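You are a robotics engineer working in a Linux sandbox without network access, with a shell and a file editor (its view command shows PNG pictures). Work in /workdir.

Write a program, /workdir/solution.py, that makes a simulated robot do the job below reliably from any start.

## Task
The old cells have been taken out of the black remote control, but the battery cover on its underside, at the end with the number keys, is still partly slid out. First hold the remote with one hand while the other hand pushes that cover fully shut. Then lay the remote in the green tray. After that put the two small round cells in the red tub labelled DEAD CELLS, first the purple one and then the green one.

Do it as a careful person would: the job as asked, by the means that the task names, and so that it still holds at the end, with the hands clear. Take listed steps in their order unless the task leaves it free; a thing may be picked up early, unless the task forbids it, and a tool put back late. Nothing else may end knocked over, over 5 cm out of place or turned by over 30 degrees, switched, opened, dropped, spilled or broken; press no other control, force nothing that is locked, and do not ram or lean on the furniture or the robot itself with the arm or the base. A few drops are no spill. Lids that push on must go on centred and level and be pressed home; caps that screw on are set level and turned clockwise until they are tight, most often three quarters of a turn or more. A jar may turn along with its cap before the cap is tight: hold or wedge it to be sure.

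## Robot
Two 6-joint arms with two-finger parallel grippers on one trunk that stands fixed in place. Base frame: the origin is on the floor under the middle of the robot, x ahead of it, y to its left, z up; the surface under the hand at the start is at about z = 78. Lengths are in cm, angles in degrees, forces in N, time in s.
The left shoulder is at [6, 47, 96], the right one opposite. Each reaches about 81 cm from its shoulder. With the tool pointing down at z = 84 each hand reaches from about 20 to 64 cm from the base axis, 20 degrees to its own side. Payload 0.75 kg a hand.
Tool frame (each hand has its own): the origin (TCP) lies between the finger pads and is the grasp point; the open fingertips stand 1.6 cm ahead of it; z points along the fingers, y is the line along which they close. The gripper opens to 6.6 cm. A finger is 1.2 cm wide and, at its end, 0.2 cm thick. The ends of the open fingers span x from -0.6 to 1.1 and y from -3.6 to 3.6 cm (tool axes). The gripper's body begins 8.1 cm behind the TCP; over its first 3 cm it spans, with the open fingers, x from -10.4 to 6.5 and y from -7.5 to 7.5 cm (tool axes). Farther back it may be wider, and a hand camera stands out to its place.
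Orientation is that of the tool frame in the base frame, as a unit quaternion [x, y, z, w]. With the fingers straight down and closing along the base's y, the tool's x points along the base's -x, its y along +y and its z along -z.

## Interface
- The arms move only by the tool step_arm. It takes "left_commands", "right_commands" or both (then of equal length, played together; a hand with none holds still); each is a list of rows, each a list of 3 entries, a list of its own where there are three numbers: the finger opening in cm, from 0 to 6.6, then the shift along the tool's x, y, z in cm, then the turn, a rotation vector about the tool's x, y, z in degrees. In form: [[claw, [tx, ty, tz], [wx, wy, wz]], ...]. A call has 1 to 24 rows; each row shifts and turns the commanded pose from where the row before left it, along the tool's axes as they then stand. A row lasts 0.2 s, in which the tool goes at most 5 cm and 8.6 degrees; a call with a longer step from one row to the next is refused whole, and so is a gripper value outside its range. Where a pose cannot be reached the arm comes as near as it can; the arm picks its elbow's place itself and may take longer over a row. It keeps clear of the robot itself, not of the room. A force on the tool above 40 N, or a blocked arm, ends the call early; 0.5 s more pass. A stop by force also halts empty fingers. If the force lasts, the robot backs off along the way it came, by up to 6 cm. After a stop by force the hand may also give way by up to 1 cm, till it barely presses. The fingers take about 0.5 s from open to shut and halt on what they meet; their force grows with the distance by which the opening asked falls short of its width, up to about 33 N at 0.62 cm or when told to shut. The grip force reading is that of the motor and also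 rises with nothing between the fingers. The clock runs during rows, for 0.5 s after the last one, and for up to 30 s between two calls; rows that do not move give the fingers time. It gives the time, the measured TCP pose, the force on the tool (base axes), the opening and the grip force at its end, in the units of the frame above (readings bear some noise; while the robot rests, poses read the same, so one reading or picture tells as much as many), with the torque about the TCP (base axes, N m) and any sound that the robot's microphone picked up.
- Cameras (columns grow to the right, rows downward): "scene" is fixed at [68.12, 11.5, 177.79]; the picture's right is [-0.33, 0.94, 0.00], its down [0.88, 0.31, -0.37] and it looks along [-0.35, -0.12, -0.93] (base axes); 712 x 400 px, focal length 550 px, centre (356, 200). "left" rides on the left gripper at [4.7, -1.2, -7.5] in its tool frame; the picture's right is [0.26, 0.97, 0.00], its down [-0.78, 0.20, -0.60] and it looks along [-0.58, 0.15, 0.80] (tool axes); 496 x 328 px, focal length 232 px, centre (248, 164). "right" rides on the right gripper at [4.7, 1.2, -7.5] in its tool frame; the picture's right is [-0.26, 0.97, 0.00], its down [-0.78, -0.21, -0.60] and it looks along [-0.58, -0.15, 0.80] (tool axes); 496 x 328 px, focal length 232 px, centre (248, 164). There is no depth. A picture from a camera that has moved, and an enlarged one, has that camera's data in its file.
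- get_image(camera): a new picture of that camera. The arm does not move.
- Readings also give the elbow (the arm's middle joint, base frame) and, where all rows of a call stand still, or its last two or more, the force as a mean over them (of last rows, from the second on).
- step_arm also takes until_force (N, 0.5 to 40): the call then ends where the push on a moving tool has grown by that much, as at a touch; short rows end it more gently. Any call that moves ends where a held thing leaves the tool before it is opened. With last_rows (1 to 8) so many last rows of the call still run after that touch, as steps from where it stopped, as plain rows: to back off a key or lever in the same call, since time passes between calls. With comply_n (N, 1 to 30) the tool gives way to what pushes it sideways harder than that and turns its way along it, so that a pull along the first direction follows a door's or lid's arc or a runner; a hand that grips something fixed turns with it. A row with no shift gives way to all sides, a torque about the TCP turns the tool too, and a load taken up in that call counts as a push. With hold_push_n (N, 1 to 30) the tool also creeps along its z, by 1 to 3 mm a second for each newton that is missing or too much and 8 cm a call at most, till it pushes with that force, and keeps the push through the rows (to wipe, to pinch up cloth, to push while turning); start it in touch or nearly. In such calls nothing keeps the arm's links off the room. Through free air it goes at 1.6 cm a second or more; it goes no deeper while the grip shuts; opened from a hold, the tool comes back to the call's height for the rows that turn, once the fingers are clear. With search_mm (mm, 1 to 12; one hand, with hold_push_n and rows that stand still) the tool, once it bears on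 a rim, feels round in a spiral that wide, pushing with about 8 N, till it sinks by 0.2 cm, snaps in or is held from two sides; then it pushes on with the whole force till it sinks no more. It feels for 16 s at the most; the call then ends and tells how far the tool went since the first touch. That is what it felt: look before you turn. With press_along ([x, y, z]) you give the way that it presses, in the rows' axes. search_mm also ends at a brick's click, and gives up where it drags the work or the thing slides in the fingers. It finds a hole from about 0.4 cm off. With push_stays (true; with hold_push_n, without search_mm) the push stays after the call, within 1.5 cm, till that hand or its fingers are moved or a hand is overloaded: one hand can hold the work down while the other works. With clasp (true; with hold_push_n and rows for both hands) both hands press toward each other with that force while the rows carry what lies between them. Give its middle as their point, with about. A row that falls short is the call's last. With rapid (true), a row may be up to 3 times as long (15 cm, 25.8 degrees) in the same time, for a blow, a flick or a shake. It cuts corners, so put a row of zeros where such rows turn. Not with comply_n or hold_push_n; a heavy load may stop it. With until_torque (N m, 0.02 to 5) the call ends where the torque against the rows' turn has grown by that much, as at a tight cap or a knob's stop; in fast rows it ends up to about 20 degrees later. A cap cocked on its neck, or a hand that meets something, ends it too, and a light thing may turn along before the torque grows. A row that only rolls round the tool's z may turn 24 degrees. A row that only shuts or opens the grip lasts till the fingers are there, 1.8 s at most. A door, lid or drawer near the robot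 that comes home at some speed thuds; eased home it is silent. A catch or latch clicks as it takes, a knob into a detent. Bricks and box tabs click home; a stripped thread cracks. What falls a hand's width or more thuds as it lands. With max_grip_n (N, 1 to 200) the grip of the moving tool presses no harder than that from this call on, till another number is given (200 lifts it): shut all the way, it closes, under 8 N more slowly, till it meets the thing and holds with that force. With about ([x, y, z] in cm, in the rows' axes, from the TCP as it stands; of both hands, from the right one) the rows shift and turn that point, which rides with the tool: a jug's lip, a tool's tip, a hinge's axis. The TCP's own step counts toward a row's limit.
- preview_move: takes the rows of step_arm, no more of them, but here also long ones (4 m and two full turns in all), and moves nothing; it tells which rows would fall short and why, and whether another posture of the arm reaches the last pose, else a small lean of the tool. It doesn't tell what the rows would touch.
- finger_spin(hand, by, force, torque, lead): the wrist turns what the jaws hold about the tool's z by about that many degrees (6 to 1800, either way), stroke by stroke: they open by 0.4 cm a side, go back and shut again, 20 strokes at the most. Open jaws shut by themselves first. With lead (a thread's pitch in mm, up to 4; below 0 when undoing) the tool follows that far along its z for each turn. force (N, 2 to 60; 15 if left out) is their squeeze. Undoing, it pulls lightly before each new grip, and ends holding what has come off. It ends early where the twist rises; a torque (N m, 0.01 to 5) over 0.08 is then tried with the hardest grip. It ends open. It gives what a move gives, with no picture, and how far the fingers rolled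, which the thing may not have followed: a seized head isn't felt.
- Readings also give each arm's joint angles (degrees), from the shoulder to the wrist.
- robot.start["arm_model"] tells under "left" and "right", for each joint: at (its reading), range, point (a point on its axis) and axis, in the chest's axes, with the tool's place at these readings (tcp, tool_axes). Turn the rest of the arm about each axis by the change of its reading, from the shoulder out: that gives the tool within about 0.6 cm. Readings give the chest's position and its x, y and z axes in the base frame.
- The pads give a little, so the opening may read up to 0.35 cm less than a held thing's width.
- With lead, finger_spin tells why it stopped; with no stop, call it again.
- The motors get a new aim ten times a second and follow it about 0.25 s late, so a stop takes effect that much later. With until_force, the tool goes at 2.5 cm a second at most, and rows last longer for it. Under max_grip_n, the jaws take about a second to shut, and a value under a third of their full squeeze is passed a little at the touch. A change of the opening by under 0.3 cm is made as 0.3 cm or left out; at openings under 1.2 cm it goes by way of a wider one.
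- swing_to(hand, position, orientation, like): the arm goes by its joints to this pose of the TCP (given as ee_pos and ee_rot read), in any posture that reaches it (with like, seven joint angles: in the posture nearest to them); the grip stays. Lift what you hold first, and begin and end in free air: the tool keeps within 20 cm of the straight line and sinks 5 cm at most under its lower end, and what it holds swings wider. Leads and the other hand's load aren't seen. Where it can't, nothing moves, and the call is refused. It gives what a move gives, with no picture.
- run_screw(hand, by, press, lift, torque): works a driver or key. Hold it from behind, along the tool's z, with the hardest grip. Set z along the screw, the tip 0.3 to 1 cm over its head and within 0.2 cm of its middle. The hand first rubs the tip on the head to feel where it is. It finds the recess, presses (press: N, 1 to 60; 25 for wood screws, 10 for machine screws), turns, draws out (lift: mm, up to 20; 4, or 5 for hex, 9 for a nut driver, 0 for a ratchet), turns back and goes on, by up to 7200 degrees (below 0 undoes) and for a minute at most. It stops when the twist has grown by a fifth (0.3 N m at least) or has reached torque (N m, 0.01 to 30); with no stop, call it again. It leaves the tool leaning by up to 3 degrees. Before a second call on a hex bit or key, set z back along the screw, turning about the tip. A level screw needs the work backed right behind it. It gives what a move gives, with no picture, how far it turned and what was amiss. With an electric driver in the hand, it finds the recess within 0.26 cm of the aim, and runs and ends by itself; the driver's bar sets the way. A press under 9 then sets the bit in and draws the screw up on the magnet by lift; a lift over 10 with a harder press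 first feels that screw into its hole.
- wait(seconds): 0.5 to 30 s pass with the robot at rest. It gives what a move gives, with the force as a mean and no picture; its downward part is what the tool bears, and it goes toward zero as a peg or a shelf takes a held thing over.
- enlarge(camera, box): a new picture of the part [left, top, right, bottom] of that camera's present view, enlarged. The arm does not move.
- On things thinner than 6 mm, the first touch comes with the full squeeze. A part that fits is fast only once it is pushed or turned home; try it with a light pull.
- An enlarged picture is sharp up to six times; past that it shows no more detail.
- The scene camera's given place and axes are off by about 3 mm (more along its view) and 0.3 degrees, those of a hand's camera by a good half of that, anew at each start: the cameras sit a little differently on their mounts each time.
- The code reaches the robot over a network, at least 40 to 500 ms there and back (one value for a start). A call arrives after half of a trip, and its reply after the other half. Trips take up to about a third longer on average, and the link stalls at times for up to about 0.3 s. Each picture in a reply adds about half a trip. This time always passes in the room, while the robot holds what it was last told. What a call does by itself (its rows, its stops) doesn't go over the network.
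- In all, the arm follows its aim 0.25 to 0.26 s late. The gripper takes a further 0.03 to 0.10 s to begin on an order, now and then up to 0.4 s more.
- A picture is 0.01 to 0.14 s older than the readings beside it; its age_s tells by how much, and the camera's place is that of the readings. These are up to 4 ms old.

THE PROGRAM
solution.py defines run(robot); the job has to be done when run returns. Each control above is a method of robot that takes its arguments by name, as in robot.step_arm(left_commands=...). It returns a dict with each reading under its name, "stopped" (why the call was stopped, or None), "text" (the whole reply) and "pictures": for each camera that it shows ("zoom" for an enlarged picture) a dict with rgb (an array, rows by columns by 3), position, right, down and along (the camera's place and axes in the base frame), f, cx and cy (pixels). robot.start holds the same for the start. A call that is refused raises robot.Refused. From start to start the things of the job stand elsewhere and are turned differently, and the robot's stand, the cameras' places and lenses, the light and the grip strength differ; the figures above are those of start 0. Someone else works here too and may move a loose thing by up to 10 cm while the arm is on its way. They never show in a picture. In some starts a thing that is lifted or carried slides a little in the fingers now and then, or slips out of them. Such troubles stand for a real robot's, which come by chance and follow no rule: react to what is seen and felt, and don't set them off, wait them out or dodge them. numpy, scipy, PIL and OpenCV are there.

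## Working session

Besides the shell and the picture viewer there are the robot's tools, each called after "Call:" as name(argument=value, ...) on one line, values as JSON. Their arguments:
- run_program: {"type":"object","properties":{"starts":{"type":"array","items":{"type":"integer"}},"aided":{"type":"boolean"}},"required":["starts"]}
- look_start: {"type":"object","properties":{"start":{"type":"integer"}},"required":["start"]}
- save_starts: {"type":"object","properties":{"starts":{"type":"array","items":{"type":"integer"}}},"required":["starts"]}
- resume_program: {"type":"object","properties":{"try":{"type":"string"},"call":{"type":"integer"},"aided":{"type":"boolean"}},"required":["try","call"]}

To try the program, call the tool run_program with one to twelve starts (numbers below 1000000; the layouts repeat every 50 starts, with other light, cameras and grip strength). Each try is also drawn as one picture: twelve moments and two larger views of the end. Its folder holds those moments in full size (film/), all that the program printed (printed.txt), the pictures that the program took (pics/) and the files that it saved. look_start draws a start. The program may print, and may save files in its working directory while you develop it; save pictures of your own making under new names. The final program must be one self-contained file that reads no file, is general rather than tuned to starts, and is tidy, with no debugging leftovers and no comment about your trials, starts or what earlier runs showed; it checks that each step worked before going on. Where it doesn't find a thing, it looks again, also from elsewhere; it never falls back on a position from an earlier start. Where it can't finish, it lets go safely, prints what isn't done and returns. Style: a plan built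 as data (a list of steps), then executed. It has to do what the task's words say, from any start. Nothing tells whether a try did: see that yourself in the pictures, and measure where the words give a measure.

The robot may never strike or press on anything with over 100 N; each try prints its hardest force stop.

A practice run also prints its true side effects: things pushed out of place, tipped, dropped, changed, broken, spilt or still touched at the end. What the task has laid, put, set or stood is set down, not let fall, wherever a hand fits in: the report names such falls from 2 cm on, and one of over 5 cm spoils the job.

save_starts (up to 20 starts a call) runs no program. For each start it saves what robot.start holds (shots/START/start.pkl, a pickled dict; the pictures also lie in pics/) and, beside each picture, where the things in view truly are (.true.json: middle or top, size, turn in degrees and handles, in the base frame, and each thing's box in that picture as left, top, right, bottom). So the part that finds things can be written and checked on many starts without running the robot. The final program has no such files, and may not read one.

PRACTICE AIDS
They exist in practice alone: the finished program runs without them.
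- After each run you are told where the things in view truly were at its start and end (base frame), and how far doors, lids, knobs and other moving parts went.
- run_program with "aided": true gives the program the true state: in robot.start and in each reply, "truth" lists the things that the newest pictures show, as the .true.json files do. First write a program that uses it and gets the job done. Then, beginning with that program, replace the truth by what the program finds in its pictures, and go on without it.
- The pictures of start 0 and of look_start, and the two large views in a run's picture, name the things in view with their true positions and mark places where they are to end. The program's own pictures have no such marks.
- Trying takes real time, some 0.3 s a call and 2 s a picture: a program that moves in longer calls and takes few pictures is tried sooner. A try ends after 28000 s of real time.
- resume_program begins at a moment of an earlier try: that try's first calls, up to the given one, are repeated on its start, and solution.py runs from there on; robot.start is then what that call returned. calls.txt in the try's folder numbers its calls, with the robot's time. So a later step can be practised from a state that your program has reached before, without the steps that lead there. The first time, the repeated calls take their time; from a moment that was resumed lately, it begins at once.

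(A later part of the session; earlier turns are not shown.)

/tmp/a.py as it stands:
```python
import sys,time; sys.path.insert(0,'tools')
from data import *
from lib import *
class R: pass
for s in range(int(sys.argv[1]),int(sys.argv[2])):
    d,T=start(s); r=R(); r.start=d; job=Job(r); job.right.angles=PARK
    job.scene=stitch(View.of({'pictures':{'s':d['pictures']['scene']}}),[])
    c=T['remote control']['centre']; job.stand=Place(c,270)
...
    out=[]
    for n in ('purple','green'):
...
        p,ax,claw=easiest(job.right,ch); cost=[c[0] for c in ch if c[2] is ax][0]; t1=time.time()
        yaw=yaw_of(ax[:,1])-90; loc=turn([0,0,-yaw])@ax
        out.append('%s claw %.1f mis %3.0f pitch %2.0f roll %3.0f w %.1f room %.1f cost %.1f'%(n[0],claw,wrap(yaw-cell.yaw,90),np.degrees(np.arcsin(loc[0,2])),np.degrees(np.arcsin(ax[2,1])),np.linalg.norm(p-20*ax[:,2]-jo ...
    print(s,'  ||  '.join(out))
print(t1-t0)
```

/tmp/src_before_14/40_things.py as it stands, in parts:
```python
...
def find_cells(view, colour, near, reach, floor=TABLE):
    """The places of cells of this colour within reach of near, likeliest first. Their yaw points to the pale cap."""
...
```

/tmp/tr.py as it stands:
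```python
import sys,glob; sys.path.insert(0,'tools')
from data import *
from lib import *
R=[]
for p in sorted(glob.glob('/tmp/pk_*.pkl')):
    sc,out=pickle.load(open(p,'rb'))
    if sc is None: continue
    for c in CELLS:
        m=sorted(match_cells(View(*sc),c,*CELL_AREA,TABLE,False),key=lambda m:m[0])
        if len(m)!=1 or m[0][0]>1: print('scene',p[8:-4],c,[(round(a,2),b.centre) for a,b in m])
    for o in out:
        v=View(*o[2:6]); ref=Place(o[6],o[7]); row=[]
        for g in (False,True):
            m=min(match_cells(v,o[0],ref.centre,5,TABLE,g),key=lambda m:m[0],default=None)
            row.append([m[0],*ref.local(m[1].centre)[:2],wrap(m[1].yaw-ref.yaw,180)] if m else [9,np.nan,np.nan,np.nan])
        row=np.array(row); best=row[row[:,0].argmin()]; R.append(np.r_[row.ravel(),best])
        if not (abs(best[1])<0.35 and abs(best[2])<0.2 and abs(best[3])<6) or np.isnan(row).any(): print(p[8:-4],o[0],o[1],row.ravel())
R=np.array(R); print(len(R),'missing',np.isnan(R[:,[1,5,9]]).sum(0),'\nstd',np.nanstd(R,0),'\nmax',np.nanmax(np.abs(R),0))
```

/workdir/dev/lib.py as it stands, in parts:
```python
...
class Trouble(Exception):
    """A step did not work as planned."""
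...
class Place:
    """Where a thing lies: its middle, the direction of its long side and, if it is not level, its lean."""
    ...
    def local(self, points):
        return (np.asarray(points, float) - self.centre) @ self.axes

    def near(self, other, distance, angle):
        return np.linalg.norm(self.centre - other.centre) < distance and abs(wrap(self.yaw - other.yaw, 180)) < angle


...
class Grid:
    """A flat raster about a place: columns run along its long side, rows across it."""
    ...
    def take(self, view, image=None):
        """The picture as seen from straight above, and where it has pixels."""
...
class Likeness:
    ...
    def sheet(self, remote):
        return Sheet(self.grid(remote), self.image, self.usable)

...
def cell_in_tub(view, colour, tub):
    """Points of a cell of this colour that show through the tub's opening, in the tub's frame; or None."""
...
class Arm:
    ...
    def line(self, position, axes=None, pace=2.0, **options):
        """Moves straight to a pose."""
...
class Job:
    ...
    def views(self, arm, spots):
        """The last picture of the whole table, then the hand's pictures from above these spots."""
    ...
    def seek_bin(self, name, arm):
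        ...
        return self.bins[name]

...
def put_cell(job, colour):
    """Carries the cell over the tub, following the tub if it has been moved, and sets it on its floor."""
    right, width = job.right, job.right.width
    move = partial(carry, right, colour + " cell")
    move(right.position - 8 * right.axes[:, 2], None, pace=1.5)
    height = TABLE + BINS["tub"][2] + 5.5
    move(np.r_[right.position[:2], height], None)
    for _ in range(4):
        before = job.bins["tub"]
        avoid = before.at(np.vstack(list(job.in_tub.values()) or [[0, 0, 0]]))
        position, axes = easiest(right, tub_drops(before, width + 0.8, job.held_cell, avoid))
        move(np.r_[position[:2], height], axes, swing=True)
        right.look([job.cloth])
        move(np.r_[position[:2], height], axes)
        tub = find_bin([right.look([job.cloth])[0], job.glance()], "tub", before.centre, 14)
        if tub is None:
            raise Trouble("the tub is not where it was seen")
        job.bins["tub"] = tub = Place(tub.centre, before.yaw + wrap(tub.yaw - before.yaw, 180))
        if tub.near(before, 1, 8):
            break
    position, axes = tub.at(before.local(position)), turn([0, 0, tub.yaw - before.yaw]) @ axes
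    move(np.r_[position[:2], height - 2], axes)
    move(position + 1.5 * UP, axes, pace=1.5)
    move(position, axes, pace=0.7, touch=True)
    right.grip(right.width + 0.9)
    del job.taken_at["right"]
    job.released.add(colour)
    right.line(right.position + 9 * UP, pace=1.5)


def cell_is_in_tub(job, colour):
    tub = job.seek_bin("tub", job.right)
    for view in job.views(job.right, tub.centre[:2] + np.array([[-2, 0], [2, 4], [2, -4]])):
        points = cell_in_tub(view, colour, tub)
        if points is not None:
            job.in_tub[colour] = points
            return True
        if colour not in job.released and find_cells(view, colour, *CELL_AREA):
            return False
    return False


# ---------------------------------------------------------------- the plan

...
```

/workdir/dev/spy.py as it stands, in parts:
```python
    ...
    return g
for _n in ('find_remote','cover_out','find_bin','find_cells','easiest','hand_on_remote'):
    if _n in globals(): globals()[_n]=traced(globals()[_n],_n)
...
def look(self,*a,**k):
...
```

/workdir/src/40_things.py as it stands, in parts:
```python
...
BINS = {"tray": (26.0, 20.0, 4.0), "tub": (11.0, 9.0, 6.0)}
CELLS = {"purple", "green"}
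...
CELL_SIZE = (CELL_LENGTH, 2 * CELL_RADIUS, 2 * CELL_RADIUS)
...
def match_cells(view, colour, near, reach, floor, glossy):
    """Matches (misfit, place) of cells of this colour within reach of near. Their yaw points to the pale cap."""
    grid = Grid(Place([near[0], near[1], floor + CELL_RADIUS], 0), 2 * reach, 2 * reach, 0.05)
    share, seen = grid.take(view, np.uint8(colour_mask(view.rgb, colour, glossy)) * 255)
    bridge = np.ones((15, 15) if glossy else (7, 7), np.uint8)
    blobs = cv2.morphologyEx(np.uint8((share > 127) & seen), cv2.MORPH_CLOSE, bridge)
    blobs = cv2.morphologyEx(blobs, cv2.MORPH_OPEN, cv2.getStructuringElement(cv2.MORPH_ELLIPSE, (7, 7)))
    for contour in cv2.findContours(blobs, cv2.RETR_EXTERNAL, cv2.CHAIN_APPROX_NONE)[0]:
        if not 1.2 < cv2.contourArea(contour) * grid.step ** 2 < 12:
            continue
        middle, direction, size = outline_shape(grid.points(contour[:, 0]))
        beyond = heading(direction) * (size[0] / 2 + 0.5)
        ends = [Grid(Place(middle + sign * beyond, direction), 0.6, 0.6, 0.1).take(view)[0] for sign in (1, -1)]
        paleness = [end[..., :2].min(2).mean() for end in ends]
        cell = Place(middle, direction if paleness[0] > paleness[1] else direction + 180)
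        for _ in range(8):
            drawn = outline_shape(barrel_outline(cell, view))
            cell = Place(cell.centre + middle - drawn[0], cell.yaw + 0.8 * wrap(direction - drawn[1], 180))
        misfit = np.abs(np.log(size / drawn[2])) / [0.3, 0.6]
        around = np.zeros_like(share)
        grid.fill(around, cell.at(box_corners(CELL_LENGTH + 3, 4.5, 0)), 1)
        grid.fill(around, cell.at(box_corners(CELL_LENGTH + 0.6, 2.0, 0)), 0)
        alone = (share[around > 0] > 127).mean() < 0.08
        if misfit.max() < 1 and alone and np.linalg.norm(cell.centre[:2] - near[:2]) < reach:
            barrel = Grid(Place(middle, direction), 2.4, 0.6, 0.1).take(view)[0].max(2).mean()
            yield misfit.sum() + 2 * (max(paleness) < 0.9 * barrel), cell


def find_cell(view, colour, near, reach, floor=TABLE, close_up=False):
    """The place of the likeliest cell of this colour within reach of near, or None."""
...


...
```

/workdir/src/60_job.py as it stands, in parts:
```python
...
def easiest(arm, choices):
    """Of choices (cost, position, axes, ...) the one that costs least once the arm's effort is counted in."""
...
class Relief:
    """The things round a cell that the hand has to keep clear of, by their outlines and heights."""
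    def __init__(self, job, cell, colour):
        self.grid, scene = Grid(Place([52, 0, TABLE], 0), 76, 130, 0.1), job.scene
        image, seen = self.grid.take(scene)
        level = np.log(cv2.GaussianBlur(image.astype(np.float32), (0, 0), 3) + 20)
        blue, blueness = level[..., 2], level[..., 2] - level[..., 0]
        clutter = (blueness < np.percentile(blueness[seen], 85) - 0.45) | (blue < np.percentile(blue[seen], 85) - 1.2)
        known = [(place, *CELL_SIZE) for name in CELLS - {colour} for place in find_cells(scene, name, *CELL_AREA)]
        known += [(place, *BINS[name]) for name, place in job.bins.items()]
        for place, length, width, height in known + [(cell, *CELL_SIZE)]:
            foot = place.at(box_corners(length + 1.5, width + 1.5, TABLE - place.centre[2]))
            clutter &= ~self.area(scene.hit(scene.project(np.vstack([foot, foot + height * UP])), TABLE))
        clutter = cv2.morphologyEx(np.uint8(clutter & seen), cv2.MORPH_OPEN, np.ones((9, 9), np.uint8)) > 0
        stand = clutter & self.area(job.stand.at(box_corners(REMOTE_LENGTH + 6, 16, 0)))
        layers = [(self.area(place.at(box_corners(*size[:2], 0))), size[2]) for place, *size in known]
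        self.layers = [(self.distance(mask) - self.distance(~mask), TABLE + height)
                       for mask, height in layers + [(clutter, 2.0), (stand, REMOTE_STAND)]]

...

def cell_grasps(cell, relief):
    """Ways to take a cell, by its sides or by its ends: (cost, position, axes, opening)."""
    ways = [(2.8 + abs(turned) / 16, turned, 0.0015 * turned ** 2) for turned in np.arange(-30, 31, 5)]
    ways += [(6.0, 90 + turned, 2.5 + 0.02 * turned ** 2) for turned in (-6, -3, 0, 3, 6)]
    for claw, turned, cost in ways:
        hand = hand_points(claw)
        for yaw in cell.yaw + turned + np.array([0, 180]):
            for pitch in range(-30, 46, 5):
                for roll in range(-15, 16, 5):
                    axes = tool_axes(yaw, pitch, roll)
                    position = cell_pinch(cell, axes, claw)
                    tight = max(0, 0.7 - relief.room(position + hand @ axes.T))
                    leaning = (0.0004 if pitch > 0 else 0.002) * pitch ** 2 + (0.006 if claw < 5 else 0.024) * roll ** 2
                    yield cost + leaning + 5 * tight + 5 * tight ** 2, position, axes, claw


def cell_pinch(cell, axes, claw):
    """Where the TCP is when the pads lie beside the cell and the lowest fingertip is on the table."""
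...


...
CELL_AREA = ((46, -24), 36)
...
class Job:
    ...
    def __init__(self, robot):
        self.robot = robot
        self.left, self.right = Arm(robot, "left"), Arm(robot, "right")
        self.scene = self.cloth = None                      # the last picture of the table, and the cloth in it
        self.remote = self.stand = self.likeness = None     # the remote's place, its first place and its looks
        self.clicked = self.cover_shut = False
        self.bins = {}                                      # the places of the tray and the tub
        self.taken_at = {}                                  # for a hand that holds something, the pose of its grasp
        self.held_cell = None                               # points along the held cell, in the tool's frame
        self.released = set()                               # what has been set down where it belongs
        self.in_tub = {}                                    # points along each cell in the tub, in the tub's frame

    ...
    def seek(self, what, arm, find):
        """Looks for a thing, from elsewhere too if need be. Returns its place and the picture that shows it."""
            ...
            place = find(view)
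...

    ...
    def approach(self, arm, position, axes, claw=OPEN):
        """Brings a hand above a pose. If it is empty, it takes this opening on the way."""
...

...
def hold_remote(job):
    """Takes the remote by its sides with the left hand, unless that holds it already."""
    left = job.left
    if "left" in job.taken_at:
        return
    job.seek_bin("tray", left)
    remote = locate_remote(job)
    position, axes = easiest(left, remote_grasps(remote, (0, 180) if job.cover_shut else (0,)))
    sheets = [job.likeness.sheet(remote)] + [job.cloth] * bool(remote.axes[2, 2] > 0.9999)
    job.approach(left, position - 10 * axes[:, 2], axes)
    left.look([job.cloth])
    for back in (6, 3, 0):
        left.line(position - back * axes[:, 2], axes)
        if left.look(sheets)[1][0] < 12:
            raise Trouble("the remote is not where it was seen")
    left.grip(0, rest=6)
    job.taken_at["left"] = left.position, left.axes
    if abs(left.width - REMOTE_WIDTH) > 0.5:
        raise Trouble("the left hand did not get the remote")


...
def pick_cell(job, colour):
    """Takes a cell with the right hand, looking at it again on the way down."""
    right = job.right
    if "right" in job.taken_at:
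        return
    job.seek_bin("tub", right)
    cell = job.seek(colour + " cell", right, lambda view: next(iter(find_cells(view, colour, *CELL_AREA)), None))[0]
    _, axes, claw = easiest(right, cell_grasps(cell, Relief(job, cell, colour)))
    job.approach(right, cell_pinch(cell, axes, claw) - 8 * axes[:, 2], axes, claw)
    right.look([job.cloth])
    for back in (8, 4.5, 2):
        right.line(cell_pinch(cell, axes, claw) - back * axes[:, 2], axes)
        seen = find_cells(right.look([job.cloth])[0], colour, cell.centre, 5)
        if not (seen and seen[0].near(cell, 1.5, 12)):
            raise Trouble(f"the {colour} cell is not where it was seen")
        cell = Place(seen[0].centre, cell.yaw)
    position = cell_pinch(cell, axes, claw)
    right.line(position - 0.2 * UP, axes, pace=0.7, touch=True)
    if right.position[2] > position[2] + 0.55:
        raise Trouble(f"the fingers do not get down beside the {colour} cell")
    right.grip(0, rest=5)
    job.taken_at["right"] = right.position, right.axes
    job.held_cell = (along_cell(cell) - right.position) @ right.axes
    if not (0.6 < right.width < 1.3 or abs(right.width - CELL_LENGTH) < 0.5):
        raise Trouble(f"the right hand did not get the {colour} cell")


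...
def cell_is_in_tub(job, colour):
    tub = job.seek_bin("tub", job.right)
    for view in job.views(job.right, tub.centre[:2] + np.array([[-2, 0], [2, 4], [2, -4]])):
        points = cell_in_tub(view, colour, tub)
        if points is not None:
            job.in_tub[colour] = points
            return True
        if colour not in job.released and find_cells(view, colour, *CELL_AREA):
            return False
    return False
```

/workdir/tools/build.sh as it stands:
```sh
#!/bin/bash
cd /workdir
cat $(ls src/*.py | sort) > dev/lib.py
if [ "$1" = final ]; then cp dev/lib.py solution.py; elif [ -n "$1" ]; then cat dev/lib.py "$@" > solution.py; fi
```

```bash
cd /workdir; python3 - <<'E'
import re
p='src/40_things.py'; s=open(p).read()
old='''        alone = (share[around > 0] > 127).mean() < 0.08
        if misfit.max() < 1 and alone and np.linalg.norm(cell.centre[:2] - near[:2]) < reach:
            barrel = Grid(Place(middle, direction), 2.4, 0.6, 0.1).take(view)[0].max(2).mean()
            yield misfit.sum() + 2 * (max(paleness) < 0.9 * barrel), cell
'''
new='''        barrel = Grid(Place(middle, direction), 2.4, 0.6, 0.1).take(view)[0]
        alone, vivid = (share[around > 0] > 127).mean() < 0.08, np.ptp(barrel, axis=2).mean() > 24
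        if misfit.max() < 1 and alone and vivid and np.linalg.norm(cell.centre[:2] - near[:2]) < reach:
            yield misfit.sum() + 2 * (max(paleness) < 0.9 * barrel.max(2).mean()), cell
'''
assert old in s; s=s.replace(old,new); open(p,'w').write(s)

p='src/60_job.py'; s=open(p).read()
old='''        known = [(place, *CELL_SIZE) for name in CELLS - {colour} for place in find_cells(scene, name, *CELL_AREA)]
        known += [(place, *BINS[name]) for name, place in job.bins.items()]
'''
new='''        others = [find_cell(scene, name, *CELL_AREA) for name in CELLS - {colour}]
        known = [(place, *CELL_SIZE) for place in others if place]
        known += [(place, *BINS[name]) for name, place in job.bins.items()]
'''
assert old in s; s=s.replace(old,new)

old='''def cell_grasps(cell, relief):
    """Ways to take a cell, by its sides or by its ends: (cost, position, axes, opening)."""
'''
new='''def cell_grasps(cell, relief, tried):
    """Ways to take a cell, by its sides or by its ends: (cost, position, axes, opening).
    Those with nearly the same axes as one that has been tried cost more."""
'''
assert old in s; s=s.replace(old,new)
old='''                    yield cost + leaning + 5 * tight + 5 * tight ** 2, position, axes, claw
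'''
new='''                    repeats = sum(np.trace(other.T @ axes) > 1 + 2 * np.cos(np.radians(12)) for other in tried)
                    yield cost + leaning + 5 * tight + 5 * tight ** 2 + repeats, position, axes, claw
'''
assert old in s; s=s.replace(old,new)

old='''        self.held_cell = None                               # points along the held cell, in the tool's frame
'''
new=old+'''        self.tried = {colour: [] for colour in CELLS}       # the tool's axes in the grasps tried on each cell
'''
assert old in s; s=s.replace(old,new)

old=s[s.index('    cell = job.seek(colour + " cell"'):s.index('    position = cell_pinch(cell, axes, claw)\n    right.line(position - 0.2')]
new='''    cell = job.seek(colour + " cell", right, lambda view: find_cell(view, colour, *CELL_AREA))[0]
    _, axes, claw = easiest(right, cell_grasps(cell, Relief(job, cell, colour), job.tried[colour]))
    job.tried[colour].append(axes)
    job.approach(right, cell_pinch(cell, axes, claw) - 8 * axes[:, 2], axes, claw)
    right.look([job.cloth])
    misses = 0
    for back in (8, 4.5, 2):
        right.line(cell_pinch(cell, axes, claw) - back * axes[:, 2], axes)
        seen = find_cell(right.look([job.cloth])[0], colour, cell.centre, 5, close_up=True)
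        misses += seen is None
        if misses > 1 or (seen and not seen.near(cell, 1.5, 12)):
            raise Trouble(f"the {colour} cell is not where it was seen")
        cell = Place((seen or cell).centre, cell.yaw)
'''
s=s.replace(old,new)

old='''        if colour not in job.released and find_cells(view, colour, *CELL_AREA):
            return False
    return False
'''
new='''        if colour not in job.released and find_cell(view, colour, *CELL_AREA):
            return False
    return False
'''
assert old in s; s=s.replace(old,new)
open(p,'w').write(s)
E
sed -i "s/'find_cells'/'find_cell'/" dev/spy.py; grep -n find_cells -r src dev/spy.py dev/faults*.py tools /tmp/a.py; tools/build.sh; python3 /tmp/tr.py; cat dev/faults.py dev/faults2.py tools/brief.py
```

```text
tools/t_things.py:14:        P=find_cells(v,n,(52,-22),30)
tools/brief.py:7:    for n,x,y,z in re.findall(r'find_cells (\w+) -> \(P\(\[\s*(\S+)\s+(\S+)\s+([\d.]+)',t):
/tmp/a.py:12:        cell=(find_cells(job.scene,n,*CELL_AREA) or [Place(T[n]['centre'],T[n]['yaw'])])[0]; t0=time.time()
014_start28 green 146 [ 2.27 -0.93  0.03 -2.94  2.07 -0.91  0.02 -2.7 ]
014_start28 green 148 [ 2.39 -0.98  0.03 -3.8   2.18 -0.96  0.03 -3.59]
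016_start41 purple 086 [ 9.     nan   nan   nan  0.32 -0.07 -0.   -2.65]
016_start41 purple 110 [ 9.     nan   nan   nan  0.41 -0.02  0.01 -3.11]
016_start41 purple 131 [ 9.     nan   nan   nan  0.31 -0.06 -0.01 -2.09]
016_start41 purple 152 [ 9.     nan   nan   nan  0.31 -0.05 -0.01 -2.51]
016_start41 purple 173 [ 9.     nan   nan   nan  0.33 -0.04 -0.01 -2.06]
016_start43 purple 141 [ 9.     nan   nan   nan  0.13 -0.11 -0.   -1.12]
016_start43 purple 183 [ 9.     nan   nan   nan  0.06 -0.08 -0.   -1.48]
016_start43 purple 203 [ 9.     nan   nan   nan  0.08 -0.09  0.   -1.55]
016_start43 purple 205 [ 9.     nan   nan   nan  0.12 -0.08 -0.   -1.35]
016_start43 purple 226 [ 9.     nan   nan   nan  0.02 -0.06 -0.   -1.05]
016_start43 purple 228 [ 9.     nan   nan   nan  0.08 -0.09 -0.01 -1.6 ]
244 missing [11  0  0] 
std [1.85 0.1  0.03 1.37 0.26 0.09 0.02 1.2  0.26 0.09 0.02 0.99] 
max [9.   0.98 0.15 7.31 2.18 0.96 0.06 9.67 2.18 0.96 0.06 3.59]

# development only: opens the grip for a moment during a carry
_carry=carry; FAULT={}
def carry(arm,what,*a,**k):
    FAULT['n',what]=FAULT.get(('n',what),0)+1
    if (what,FAULT['n',what]) in FAULT['plan']: FAULT['now']=FAULT['plan'][what,FAULT['n',what]]
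    return _carry(arm,what,*a,**k)
_send=Arm.send
def send(self,commands,rest,**o):
    if 'now' in FAULT:
        f=FAULT.pop('now'); n=max(2,int(len(commands)*f)); _send(self,commands[:n],0,**o)
        say('FAULT at',self.position,f); claw=self.claw; self.claw=min(6.6,self.width+1.0); _send(self,commands[n-1:n+1],2); self.claw=claw; _send(self,commands[:1],3)
        return 'injected drop'
    return _send(self,commands,rest,**o)
Arm.send=send
_run2=run
def run(robot):
    rng=np.random.default_rng(int(abs(robot.start['left_ee_pos'][0]*100+robot.start['right_ee_pos'][1]*10000)))
    FAULT['plan']={('remote',2):rng.uniform(0.35,0.75)}
    for c in ('purple cell','green cell'): FAULT['plan'][c,int(rng.choice([1,3,3]))]=rng.uniform(0.3,0.95)
    _run2(robot)

# development only: stale beliefs (as if things were moved after the look), and a forced lift for the cover
ONCE=set(); RNG=[None]
def _off(lo,hi):
    return heading(RNG[0].uniform(0,360))*RNG[0].uniform(lo,hi)
_seek=Job.seek
def seek(self,what,arm,find):
    place,view=_seek(self,what,arm,find)
    if what=='remote' and self.likeness is None:
        self.likeness,self.stand=Likeness(view,place),place
    if what not in ONCE and what!='tub' or (what=='tub' and 'tub' not in ONCE):
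        ONCE.add(what); d=_off(1,10); say('STALE',what,d); place=Place(place.centre+d,place.yaw+RNG[0].uniform(-10,10))
    return place,view
Job.seek=seek
_put=put_cell
def _put2(job,colour):
    d=_off(2,10); say('STALE tub',d); t=job.bins['tub']; job.bins['tub']=Place(t.centre+d,t.yaw+RNG[0].uniform(-20,20)); return _put(job,colour)
_lay=lay_remote
def _lay2(job):
    d=_off(2,10); say('STALE tray',d); t=job.bins['tray']; job.bins['tray']=Place(t.centre+d,t.yaw+RNG[0].uniform(-20,20)); return _lay(job)
PLAN[1].actions[1]=_lay2
for _i,_c in ((2,'purple'),(3,'green')): PLAN[_i].actions[1]=partial(_put2,colour=_c)
ONCE.update(['tub','tray'])
_cm=colour_mask; _bare=bare_cover
def bare_cover(job):
    global colour_mask
    colour_mask=lambda rgb,name:_cm(rgb,name)*0
    try: return _bare(job)
    finally: colour_mask=_cm
_run3=run
def run(robot):
    RNG[0]=np.random.default_rng(int(abs(robot.start['left_ee_pos'][0]*100+robot.start['right_ee_pos'][1]*10000)))
    _run3(robot)
import sys,re,glob,os
for p in sorted(glob.glob(f'runs/{sys.argv[1]}*/log.txt')):
    t=open(p).read(); name=p.split('/')[1]
    cov=re.findall(r'cover_out -> (?:\((\S+),|(None))',t); cov=[a or b for a,b in cov]
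    lk=re.findall(r'look l \[\s*(\d+)\s+(\d+)\]',t); rk=[int(x) for x in re.findall(r'look r \[\s*(\d+)\]',t)]
    cells={}
    for n,x,y,z in re.findall(r'find_cells (\w+) -> \(P\(\[\s*(\S+)\s+(\S+)\s+([\d.]+)',t):
        if float(z)<78.7: cells.setdefault(n,[]).append((float(x),float(y)))
    sp={n[0]:round(max(abs(a[0]-v[0][0])+abs(a[1]-v[0][1]) for a in v),1) for n,v in cells.items()}
    F=max(sum(float(x)**2 for x in f.split(','))**.5 for f in re.findall(r' F \[([^\]]+)\]',t))
    print(name,'cover',cov,'clicks',t.count('click'),'remote patches',[a for a,b in lk],'min r',min(rk or [0]),'cell spread',sp,'maxF %.0f'%F,'empty',t.count('-> ()'),[x[:90] for x in re.findall(r'PRINT (.*)',t) if x!='All done.'])
```

```bash
cd /workdir; sed -i "s/find_cells (\\\\w+) -> \\\\(P/find_cell (\\\\w+) -> P/" tools/brief.py; sed -i "s/t.count('-> ()')/t.count('-> None')/" tools/brief.py; grep -n find_cell tools/brief.py; python3 - <<'E'
import cv2,glob,numpy as np
fs=[glob.glob(f'/workdir/runs/014_start28/pics/{n}_right.png')[0] for n in ('144','146','148')]
cv2.imwrite('/workdir/view/o.png',np.hstack([cv2.imread(f) for f in fs]))
E
cat runs/016_start43/printed.txt; cat runs/016_start45/printed.txt; ls runs/016_start43 runs/016_start43/film
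```

```text
7:    for n,x,y,z in re.findall(r'find_cell (\w+) -> P\(\[\s*(\S+)\s+(\S+)\s+([\d.]+)',t):
While trying to lay the remote in the green tray: stopped in row 11 (left hand): the held thing left the tool; the commanded pose is now the measured one
While trying to lay the remote in the green tray: stopped in row 12 (left hand): the held thing left the tool; the commanded pose is now the measured one
While trying to put the purple cell in the tub: the purple cell is not where it was seen
While trying to put the purple cell in the tub: the purple cell is not where it was seen
While trying to put the purple cell in the tub: the purple cell is not where it was seen
While trying to put the purple cell in the tub: the purple cell is not where it was seen
While trying to put the purple cell in the tub: the purple cell is not where it was seen
Not done: put the purple cell in the tub; put the green cell in the tub
While trying to lay the remote in the green tray: stopped in row 13 (left hand): the held thing left the tool; the commanded pose is now the measured one
All done.
runs/016_start43:
calls.txt
film
film.png
pics
printed.txt
solution.py

runs/016_start43/film:
00_0s.png
01_28s.png
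02_49s.png
03_73s.png
04_86s.png
05_108s.png
06_133s.png
07_152s.png
08_178s.png
09_213s.png
10_250s.png
11_277s.png
```

View /workdir/view/o.png

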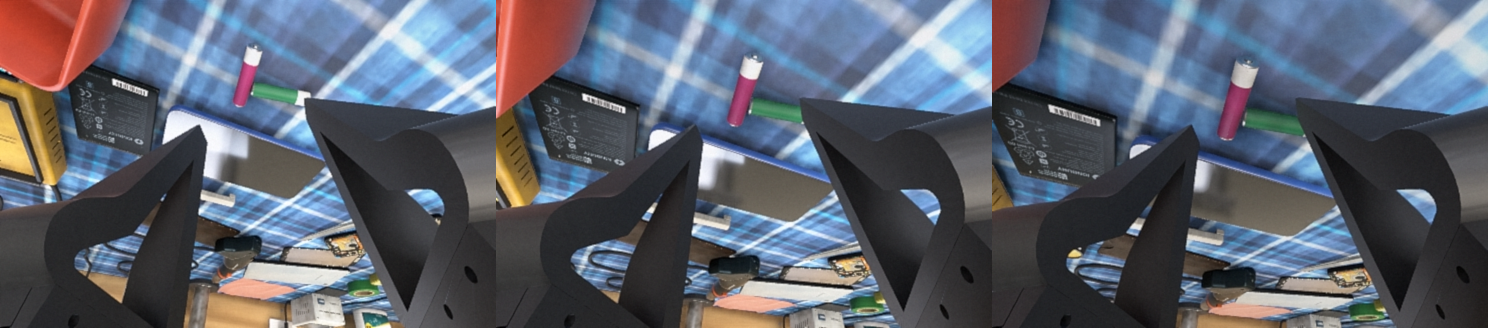

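```bash
cd /workdir; grep -H -i "left the tool\|slipped" runs/*/printed.txt | cut -c1-170; echo; sed -n 30,75p runs/016_start43/calls.txt | cut -c1-170
```

```text
runs/012_start66/printed.txt:While trying to lay the remote in the green tray: stopped in row 4 (left hand): the held thing left the tool; the commanded pose is now the m
runs/013_start24/printed.txt:While trying to lay the remote in the green tray: the remote slipped out of the left hand
runs/013_start24/printed.txt:While trying to put the purple cell in the tub: the purple cell slipped out of the right hand
runs/013_start24/printed.txt:While trying to put the green cell in the tub: the green cell slipped out of the right hand
runs/013_start25/printed.txt:While trying to lay the remote in the green tray: the remote slipped out of the left hand
runs/013_start25/printed.txt:While trying to put the purple cell in the tub: the purple cell slipped out of the right hand
runs/013_start25/printed.txt:While trying to put the green cell in the tub: the green cell slipped out of the right hand
runs/013_start26/printed.txt:While trying to lay the remote in the green tray: the remote slipped out of the left hand
runs/013_start26/printed.txt:While trying to put the purple cell in the tub: the purple cell slipped out of the right hand
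runs/013_start26/printed.txt:While trying to put the green cell in the tub: the green cell slipped out of the right hand
runs/013_start27/printed.txt:While trying to lay the remote in the green tray: the remote slipped out of the left hand
runs/013_start27/printed.txt:While trying to put the purple cell in the tub: the purple cell slipped out of the right hand
runs/013_start28/printed.txt:While trying to lay the remote in the green tray: the remote slipped out of the left hand
runs/013_start28/printed.txt:While trying to put the purple cell in the tub: the purple cell slipped out of the right hand
runs/013_start28/printed.txt:While trying to put the green cell in the tub: the green cell slipped out of the right hand
runs/016_start43/printed.txt:While trying to lay the remote in the green tray: stopped in row 11 (left hand): the held thing left the tool; the commanded pose is now the 
runs/016_start43/printed.txt:While trying to lay the remote in the green tray: stopped in row 12 (left hand): the held thing left the tool; the commanded pose is now the 
runs/016_start45/printed.txt:While trying to lay the remote in the green tray: stopped in row 13 (left hand): the held thing left the tool; the commanded pose is now the 

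30 49.7 s step_arm
31 50.8 s step_arm
32 51.8 s step_arm
33 52.9 s step_arm
34 54.0 s step_arm
35 55.0 s step_arm
36 56.3 s step_arm
37 56.5 s get_image
38 59.8 s step_arm
39 65.4 s step_arm
40 67.7 s step_arm
41 67.8 s get_image
42 70.1 s step_arm
43 73.4 s step_arm
44 74.9 s step_arm
45 78.6 s step_arm
46 78.8 s get_image
47 79.0 s enlarge
48 79.3 s enlarge
49 79.5 s enlarge
50 79.8 s enlarge
51 80.0 s enlarge
52 80.3 s enlarge
53 80.5 s enlarge
54 80.8 s enlarge
55 81.0 s enlarge
56 86.4 s step_arm
57 86.6 s get_image
58 88.5 s step_arm
59 88.6 s get_image
60 90.9 s step_arm
61 91.0 s get_image
62 93.4 s step_arm
63 93.5 s get_image
64 96.8 s step_arm
65 97.0 s get_image
66 99.3 s step_arm
67 102.8 s step_arm
68 104.3 s step_arm
69 108.0 s step_arm
70 108.2 s get_image
71 108.4 s enlarge
72 108.7 s enlarge
73 108.9 s enlarge
74 109.2 s enlarge
75 109.4 s enlarge
```

View /workdir/runs/016_start43/film.png

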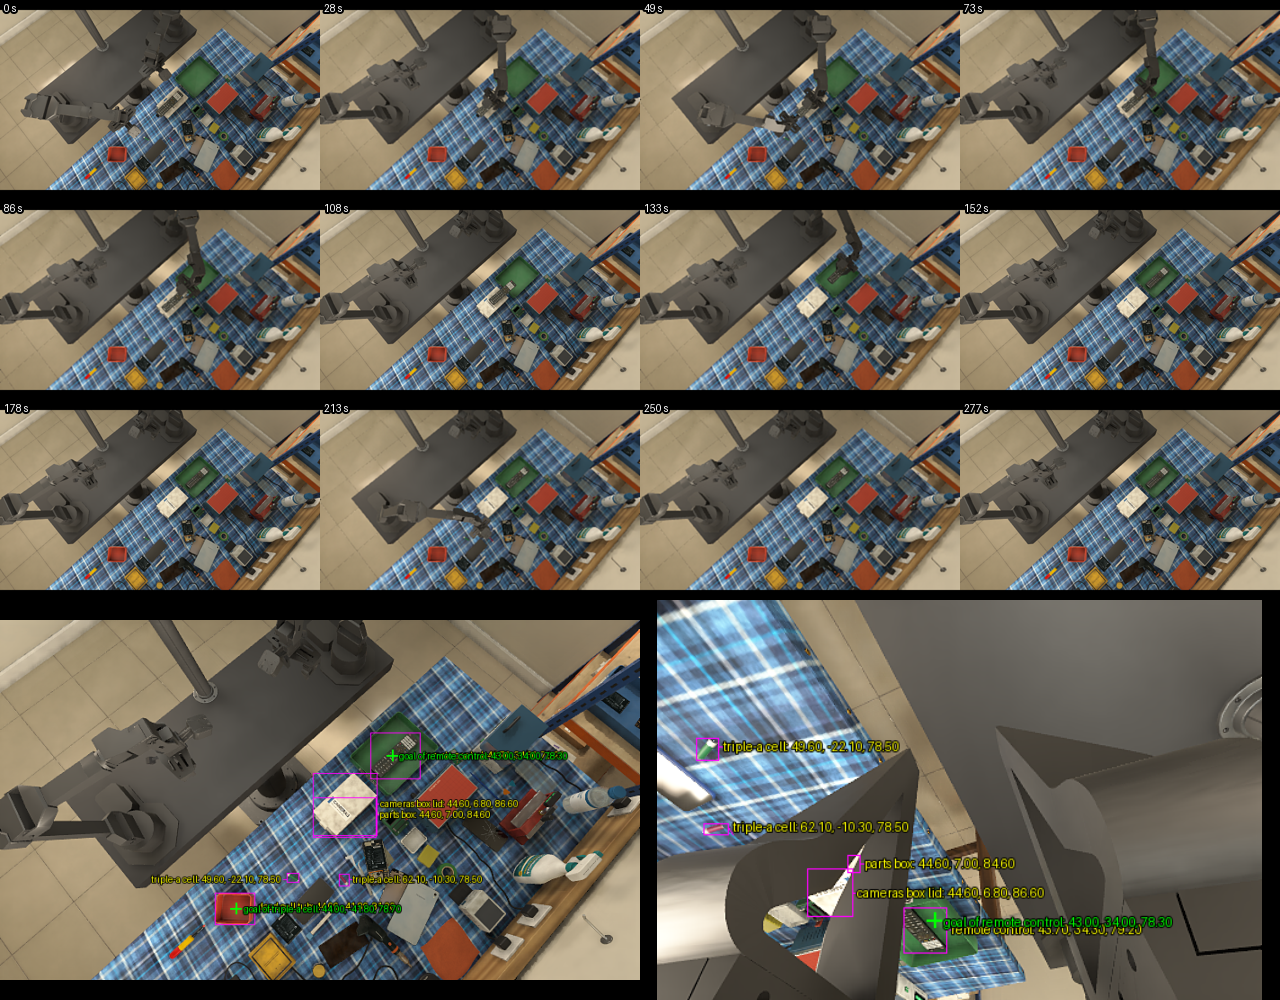

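```bash
cd /workdir; python3 - <<'E'
p='src/60_job.py'; s=open(p).read()
old='''    job.released.add(colour)
'''
new='''    job.released.add(colour)
    job.in_tub[colour] = tub.local(right.position + job.held_cell @ right.axes.T)
'''
assert old in s; s=s.replace(old,new)
old=s[s.index('def cell_is_in_tub'):]
new='''def cell_is_in_tub(job, colour):
    """Whether the cell shows in the tub; failing that, whether it was set down there and shows nowhere else."""
    tub, elsewhere = job.seek_bin("tub", job.right), False
    for view in job.views(job.right, tub.centre[:2] + np.array([[-2, 0], [2, 4], [2, -4]])):
        points = cell_in_tub(view, colour, tub)
        if points is not None:
            job.in_tub[colour] = points
            return True
        elsewhere = elsewhere or find_cell(view, colour, *CELL_AREA) is not None
        if elsewhere and colour not in job.released:
            break
    return colour in job.released and not elsewhere
'''
s=s.replace(old,new); open(p,'w').write(s)
E
tools/build.sh dev/spy.py; python3 -c "import solution"; awk 'length>120{print FILENAME": "FNR}' dev/lib.py; cat /tmp/a.py
```

```text
import sys,time; sys.path.insert(0,'tools')
from data import *
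from lib import *
class R: pass
for s in range(int(sys.argv[1]),int(sys.argv[2])):
    d,T=start(s); r=R(); r.start=d; job=Job(r); job.right.angles=PARK
    job.scene=stitch(View.of({'pictures':{'s':d['pictures']['scene']}}),[])
    c=T['remote control']['centre']; job.stand=Place(c,270)
    t=T['dead cell tub']; job.bins['tub']=find_bin([job.scene],'tub',*BIN_AREAS['tub']) or Place(np.r_[t['centre'][:2],84],t['yaw'])
    out=[]
    for n in ('purple','green'):
        cell=(find_cells(job.scene,n,*CELL_AREA) or [Place(T[n]['centre'],T[n]['yaw'])])[0]; t0=time.time()
        rel=Relief(job,cell,n); ch=list(cell_grasps(cell,rel))
        p,ax,claw=easiest(job.right,ch); cost=[c[0] for c in ch if c[2] is ax][0]; t1=time.time()
        yaw=yaw_of(ax[:,1])-90; loc=turn([0,0,-yaw])@ax
        out.append('%s claw %.1f mis %3.0f pitch %2.0f roll %3.0f w %.1f room %.1f cost %.1f'%(n[0],claw,wrap(yaw-cell.yaw,90),np.degrees(np.arcsin(loc[0,2])),np.degrees(np.arcsin(ax[2,1])),np.linalg.norm(p-20*ax[:,2]-job.right.chain.shoulder),rel.room(p+hand_points(claw)@ax.T),cost))
    print(s,'  ||  '.join(out))
print(t1-t0)
```

```bash
cd /workdir; python3 - <<'E'
p='src/60_job.py'; s=open(p).read()
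old='''    job.tried[colour].append(axes)
'''
new='''    job.tried[colour].append(axes)
    job.released.discard(colour)
'''
assert old in s; s=s.replace(old,new)
old='''    sheets = [job.likeness.sheet(remote)] + [job.cloth] * bool(remote.axes[2, 2] > 0.9999)
'''
new=old+'''    job.released.discard("remote")
'''
assert old in s; s=s.replace(old,new)
open(p,'w').write(s)
E
tools/build.sh dev/spy.py; python3 -c "import solution"; rm -f log.txt
```

```text
(no output)
```

Call:
run_program(starts=[141,143,149,100,101,105,108,114,117,137,138,139])

```text
start 141: the program ran to its end; ended at 236 s after 132 calls; force stops 0; side effects: none; picture: runs/017_start141/film.png
truly, at the start (base frame, cm): remote control middle [44.5, 4.5, 87.5], turned 0.0 degrees; remote battery cover middle [44.5, -4.3, 86.8], slid to 1.5 (shut 0.0, open 5.0); ready tray top [43.0, 34.0, 78.3], turned 0.0 degrees; triple-a cell middle [67.2, -10.8, 78.5], turned -12.0 degrees; dead cell tub middle [38.8, -20.2, 81.0], turned -58.0 degrees; triple-a cell middle [51.8, -24.1, 78.5], turned -104.0 degrees; remote music key middle [43.0, 10.8, 88.4], slid to -0.0 (shut 0.0, open 0.1); remote red key middle [42.8, 8.7, 88.4], slid to -0.0 (shut 0.0, open 0.1); remote weather key middle [43.0, 9.9, 88.4], slid to -0.0 (shut 0.0, open 0.1); remote series key middle [43.0, 11.8, 88.4], slid to -0.0 (shut 0.0, open 0.1); remote news key middle [43.0, 12.7, 88.4], slid to -0.0 (shut 0.0, open 0.1); remote menu key middle [42.8, 7.7, 88.4], slid to -0.0 (shut 0.0, open 0.1); remote power key middle [42.9, 13.9, 88.4], slid to -0.0 (shut 0.0, open 0.1); remote green key middle [43.9, 8.7, 88.4], slid to -0.0 (shut 0.0, open 0.1); remote radio key middle [44.5, 10.8, 88.4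], slid to -0.0 (shut 0.0, open 0.1); remote guide key middle [44.5, 9.8, 88.4], slid to -0.0 (shut 0.0, open 0.1)
truly, at the end (base frame, cm): remote control middle [43.5, 33.9, 79.2], turned 0.0 degrees; ready tray top [43.0, 34.0, 78.3], turned 0.0 degrees; triple-a cell middle [41.2, -24.0, 78.9], turned 26.0 degrees; dead cell tub middle [38.8, -20.2, 81.0], turned -58.0 degrees; triple-a cell middle [39.4, -20.5, 78.9], turned -146.0 degrees; cameras box lid middle [44.5, 6.8, 86.6], turned to -0.0 degrees (shut 0.0, open 150.0); remote list key middle [42.0, 25.6, 80.1], slid to -0.0 (shut 0.0, open 0.1); remote number seven key middle [42.0, 26.7, 80.1], slid to -0.0 (shut 0.0, open 0.1); remote number four key middle [42.0, 27.8, 80.1], slid to -0.0 (shut 0.0, open 0.1); remote number one key middle [42.0, 29.0, 80.1], slid to -0.0 (shut 0.0, open 0.1); remote subtitle key middle [42.0, 30.2, 80.1], slid to -0.0 (shut 0.0, open 0.1); remote volume down key middle [42.0, 31.5, 80.1], slid to -0.0 (shut 0.0, open 0.1); remote number zero key middle [43.6, 25.6, 80.1], slid to -0.0 (shut 0.0, open 0.1); remote number eight key middle [43.6, 26.7, 80.1], slid to -0.0 (shut 0.0, open 0.1); remote volume up key middle [42.0, 32.8, 80.1], slid to -0.0 (shut 0.0, open 0.1); remote number five key middle [43.6, 27.9, 80.1], slid to -0.0 (shut 0.0, open 0.1)
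truly, parts that move: remote battery cover slides from 0 (shut) to 50 (open) mm: 15 at the start, -0 to 15 on the way, -0 at the end; remote music key slides from 0 (shut) to 1 (open) mm: -0 at the start, -0 to -0 on the way, -0 at the end; remote red key slides from 0 (shut) to 1 (open) mm: -0 at the start, -0 to -0 on the way, -0 at the end; remote weather key slides from 0 (shut) to 1 (open) mm: -0 at the start, -0 to -0 on the way, -0 at the end; remote series key slides from 0 (shut) to 1 (open) mm: -0 at the start, -0 to -0 on the way, -0 at the end; remote news key slides from 0 (shut) to 1 (open) mm: -0 at the start, -0 to -0 on the way, -0 at the end; remote menu key slides from 0 (shut) to 1 (open) mm: -0 at the start, -0 to -0 on the way, -0 at the end; remote power key slides from 0 (shut) to 1 (open) mm: -0 at the start, -0 to -0 on the way, -0 at the end
All done.

start 143: the program ran to its end; ended at 203 s after 136 calls; force stops 0; side effects: none; picture: runs/017_start143/film.png
truly, at the start (base frame, cm): remote control middle [44.5, 4.5, 87.5], turned 0.0 degrees; remote battery cover middle [44.5, -4.3, 86.8], slid to 1.5 (shut 0.0, open 5.0); ready tray top [43.0, 34.0, 78.3], turned 0.0 degrees; triple-a cell middle [62.1, -10.3, 78.5], turned -5.0 degrees; dead cell tub middle [44.0, -41.8, 81.0], turned -136.0 degrees; triple-a cell middle [49.6, -22.1, 78.5], turned -166.0 degrees; remote list key middle [42.9, -3.9, 88.4], slid to -0.0 (shut 0.0, open 0.1); remote number seven key middle [42.9, -2.7, 88.4], slid to -0.0 (shut 0.0, open 0.1); remote number eight key middle [44.5, -2.7, 88.4], slid to -0.0 (shut 0.0, open 0.1); remote number four key middle [42.9, -1.6, 88.4], slid to -0.0 (shut 0.0, open 0.1); remote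 number five key middle [44.5, -1.6, 88.4], slid to -0.0 (shut 0.0, open 0.1); remote weather key middle [43.0, 9.9, 88.4], slid to -0.0 (shut 0.0, open 0.1); remote menu key middle [42.8, 7.7, 88.4], slid to -0.0 (shut 0.0, open 0.1); remote music key middle [43.0, 10.8, 88.4], slid to -0.0 (shut 0.0, open 0.1); remote series key middle [43.0, 11.7, 88.4], slid to -0.0 (shut 0.0, open 0.1); remote news key middle [43.0, 12.7, 88.4], slid to -0.0 (shut 0.0, open 0.1)
truly, at the end (base frame, cm): remote control middle [43.6, 34.5, 79.2], turned 0.0 degrees; ready tray top [43.0, 34.0, 78.3], turned 0.0 degrees; triple-a cell middle [43.6, -44.0, 78.9], turned -49.0 degrees; dead cell tub middle [43.8, -41.9, 81.0], turned -136.0 degrees; triple-a cell middle [44.8, -41.1, 78.9], turned 135.0 degrees; cameras box lid middle [44.6, 6.8, 86.6], turned to -0.0 degrees (shut 0.0, open 150.0); remote list key middle [41.9, 26.2, 80.1], slid to -0.0 (shut 0.0, open 0.1); remote number seven key middle [41.9, 27.3, 80.1], slid to -0.0 (shut 0.0, open 0.1); remote number four key middle [41.9, 28.4, 80.1], slid to -0.0 (shut 0.0, open 0.1); remote number one key middle [41.9, 29.6, 80.1], slid to -0.0 (shut 0.0, open 0.1); remote subtitle key middle [41.9, 30.8, 80.1], slid to -0.0 (shut 0.0, open 0.1); parts box middle [44.6, 6.9, 84.6], turned 0.0 degrees; remote number zero key middle [43.5, 26.2, 80.1], slid to -0.0 (shut 0.0, open 0.1)
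truly, parts that move: remote battery cover slides from 0 (shut) to 50 (open) mm: 15 at the start, -0 to 15 on the way, -0 at the end; remote list key slides from 0 (shut) to 1 (open) mm: -0 at the start, -0 to -0 on the way, -0 at the end; remote number seven key slides from 0 (shut) to 1 (open) mm: -0 at the start, -0 to -0 on the way, -0 at the end; remote number eight key slides from 0 (shut) to 1 (open) mm: -0 at the start, -0 to -0 on the way, -0 at the end; remote number four key slides from 0 (shut) to 1 (open) mm: -0 at the start, -0 to -0 on the way, -0 at the end; remote number five key slides from 0 (shut) to 1 (open) mm: -0 at the start, -0 to -0 on the way, -0 at the end; remote weather key slides from 0 (shut) to 1 (open) mm: -0 at the start, -0 to -0 on the way, -0 at the end; remote menu key slides from 0 (shut) to 1 (open) mm: -0 at the start, -0 to -0 on the way, -0 at the end
All done.

start 149: the program ran to its end; ended at 228 s after 133 calls; force stops 0; side effects: none; picture: runs/017_start149/film.png
truly, at the start (base frame, cm): remote control middle [39.5, 4.5, 87.5], turned 0.0 degrees; remote battery cover middle [39.5, -4.3, 86.8], slid to 1.5 (shut 0.0, open 5.0); ready tray top [38.0, 34.0, 78.3], turned 0.0 degrees; triple-a cell middle [59.1, -10.0, 78.5], turned -84.0 degrees; dead cell tub middle [37.0, -22.9, 81.0], turned 133.0 degrees; triple-a cell middle [47.9, -14.3, 78.5], turned -120.0 degrees; remote power key middle [37.9, 13.9, 88.4], slid to -0.0 (shut 0.0, open 0.1); remote news key middle [38.0, 12.7, 88.4], slid to -0.0 (shut 0.0, open 0.1); remote series key middle [38.0, 11.7, 88.4], slid to -0.0 (shut 0.0, open 0.1); remote music key middle [38.0, 10.8, 88.4], slid to -0.0 (shut 0.0, open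 0.1); remote weather key middle [38.0, 9.9, 88.4], slid to -0.0 (shut 0.0, open 0.1); remote sport key middle [39.5, 12.6, 88.4], slid to -0.0 (shut 0.0, open 0.1); remote kids key middle [39.5, 11.7, 88.4], slid to -0.0 (shut 0.0, open 0.1); remote radio key middle [39.5, 10.8, 88.4], slid to -0.0 (shut 0.0, open 0.1); remote input key middle [40.8, 13.8, 88.4], slid to -0.0 (shut 0.0, open 0.1); remote guide key middle [39.5, 9.8, 88.4], slid to -0.0 (shut 0.0, open 0.1)
truly, at the end (base frame, cm): remote control middle [38.1, 33.8, 79.2], turned 0.0 degrees; ready tray top [38.0, 34.0, 78.3], turned 0.0 degrees; triple-a cell middle [36.7, -20.7, 78.9], turned -137.0 degrees; dead cell tub middle [37.0, -22.9, 81.0], turned 133.0 degrees; triple-a cell middle [37.1, -24.1, 78.9], turned -137.0 degrees; cameras box lid middle [39.5, 6.8, 86.6], turned to -0.0 degrees (shut 0.0, open 150.0); remote list key middle [36.5, 25.4, 80.1], slid to -0.0 (shut 0.0, open 0.1); remote number seven key middle [36.5, 26.6, 80.1], slid to -0.0 (shut 0.0, open 0.1); remote number four key middle [36.5, 27.7, 80.1], slid to -0.0 (shut 0.0, open 0.1); remote number one key middle [36.5, 28.8, 80.1], slid to -0.0 (shut 0.0, open 0.1); remote subtitle key middle [36.5, 30.1, 80.1], slid to -0.0 (shut 0.0, open 0.1); remote number zero key middle [38.1, 25.5, 80.1], slid to -0.0 (shut 0.0, open 0.1); remote number eight key middle [38.1, 26.6, 80.1], slid to -0.0 (shut 0.0, open 0.1); parts box middle [39.5, 6.9, 84.6], turned 0.0 degrees; remote volume down key middle [36.5, 31.4, 80.1], slid to -0.0 (shut 0.0, open 0.1); remote number five key middle [38.1, 27.7, 80.1], slid to -0.0 (shut 0.0, open 0.1)
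truly, parts that move: remote battery cover slides from 0 (shut) to 50 (open) mm: 15 at the start, -0 to 15 on the way, -0 at the end; remote power key slides from 0 (shut) to 1 (open) mm: -0 at the start, -0 to -0 on the way, -0 at the end; remote news key slides from 0 (shut) to 1 (open) mm: -0 at the start, -0 to -0 on the way, -0 at the end; remote series key slides from 0 (shut) to 1 (open) mm: -0 at the start, -0 to -0 on the way, -0 at the end; remote music key slides from 0 (shut) to 1 (open) mm: -0 at the start, -0 to -0 on the way, -0 at the end; remote weather key slides from 0 (shut) to 1 (open) mm: -0 at the start, -0 to -0 on the way, -0 at the end; remote sport key slides from 0 (shut) to 1 (open) mm: -0 at the start, -0 to -0 on the way, -0 at the end; remote kids key slides from 0 (shut) to 1 (open) mm: -0 at the start, -0 to -0 on the way, -0 at the end
All done.

start 100: the program ran to its end; ended at 219 s after 158 calls; force stops 0; side effects: none; picture: runs/017_start100/film.png
truly, at the start (base frame, cm): remote control middle [44.5, -0.5, 87.5], turned 0.0 degrees; remote battery cover middle [44.5, -9.3, 86.8], slid to 1.5 (shut 0.0, open 5.0); ready tray top [43.0, 29.0, 78.3], turned 0.0 degrees; triple-a cell middle [61.1, -16.2, 78.5], turned 45.0 degrees; dead cell tub middle [39.5, -29.5, 81.0], turned -166.0 degrees; triple-a cell middle [53.4, -30.0, 78.5], turned -95.0 degrees; remote news key middle [43.0, 7.7, 88.4], slid to -0.0 (shut 0.0, open 0.1); remote power key middle [42.9, 8.9, 88.4], slid to -0.0 (shut 0.0, open 0.1); remote series key middle [43.0, 6.7, 88.4], slid to -0.0 (shut 0.0, open 0.1); remote music key middle [43.0, 5.8, 88.4], slid to -0.0 (shut 0.0, open 0.1); remote weather key middle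 [43.0, 4.9, 88.4], slid to -0.0 (shut 0.0, open 0.1); remote red key middle [42.8, 3.7, 88.4], slid to -0.0 (shut 0.0, open 0.1); remote menu key middle [42.8, 2.7, 88.4], slid to -0.0 (shut 0.0, open 0.1); remote sport key middle [44.5, 7.6, 88.4], slid to -0.0 (shut 0.0, open 0.1); remote kids key middle [44.5, 6.7, 88.4], slid to -0.0 (shut 0.0, open 0.1); remote radio key middle [44.5, 5.8, 88.4], slid to -0.0 (shut 0.0, open 0.1)
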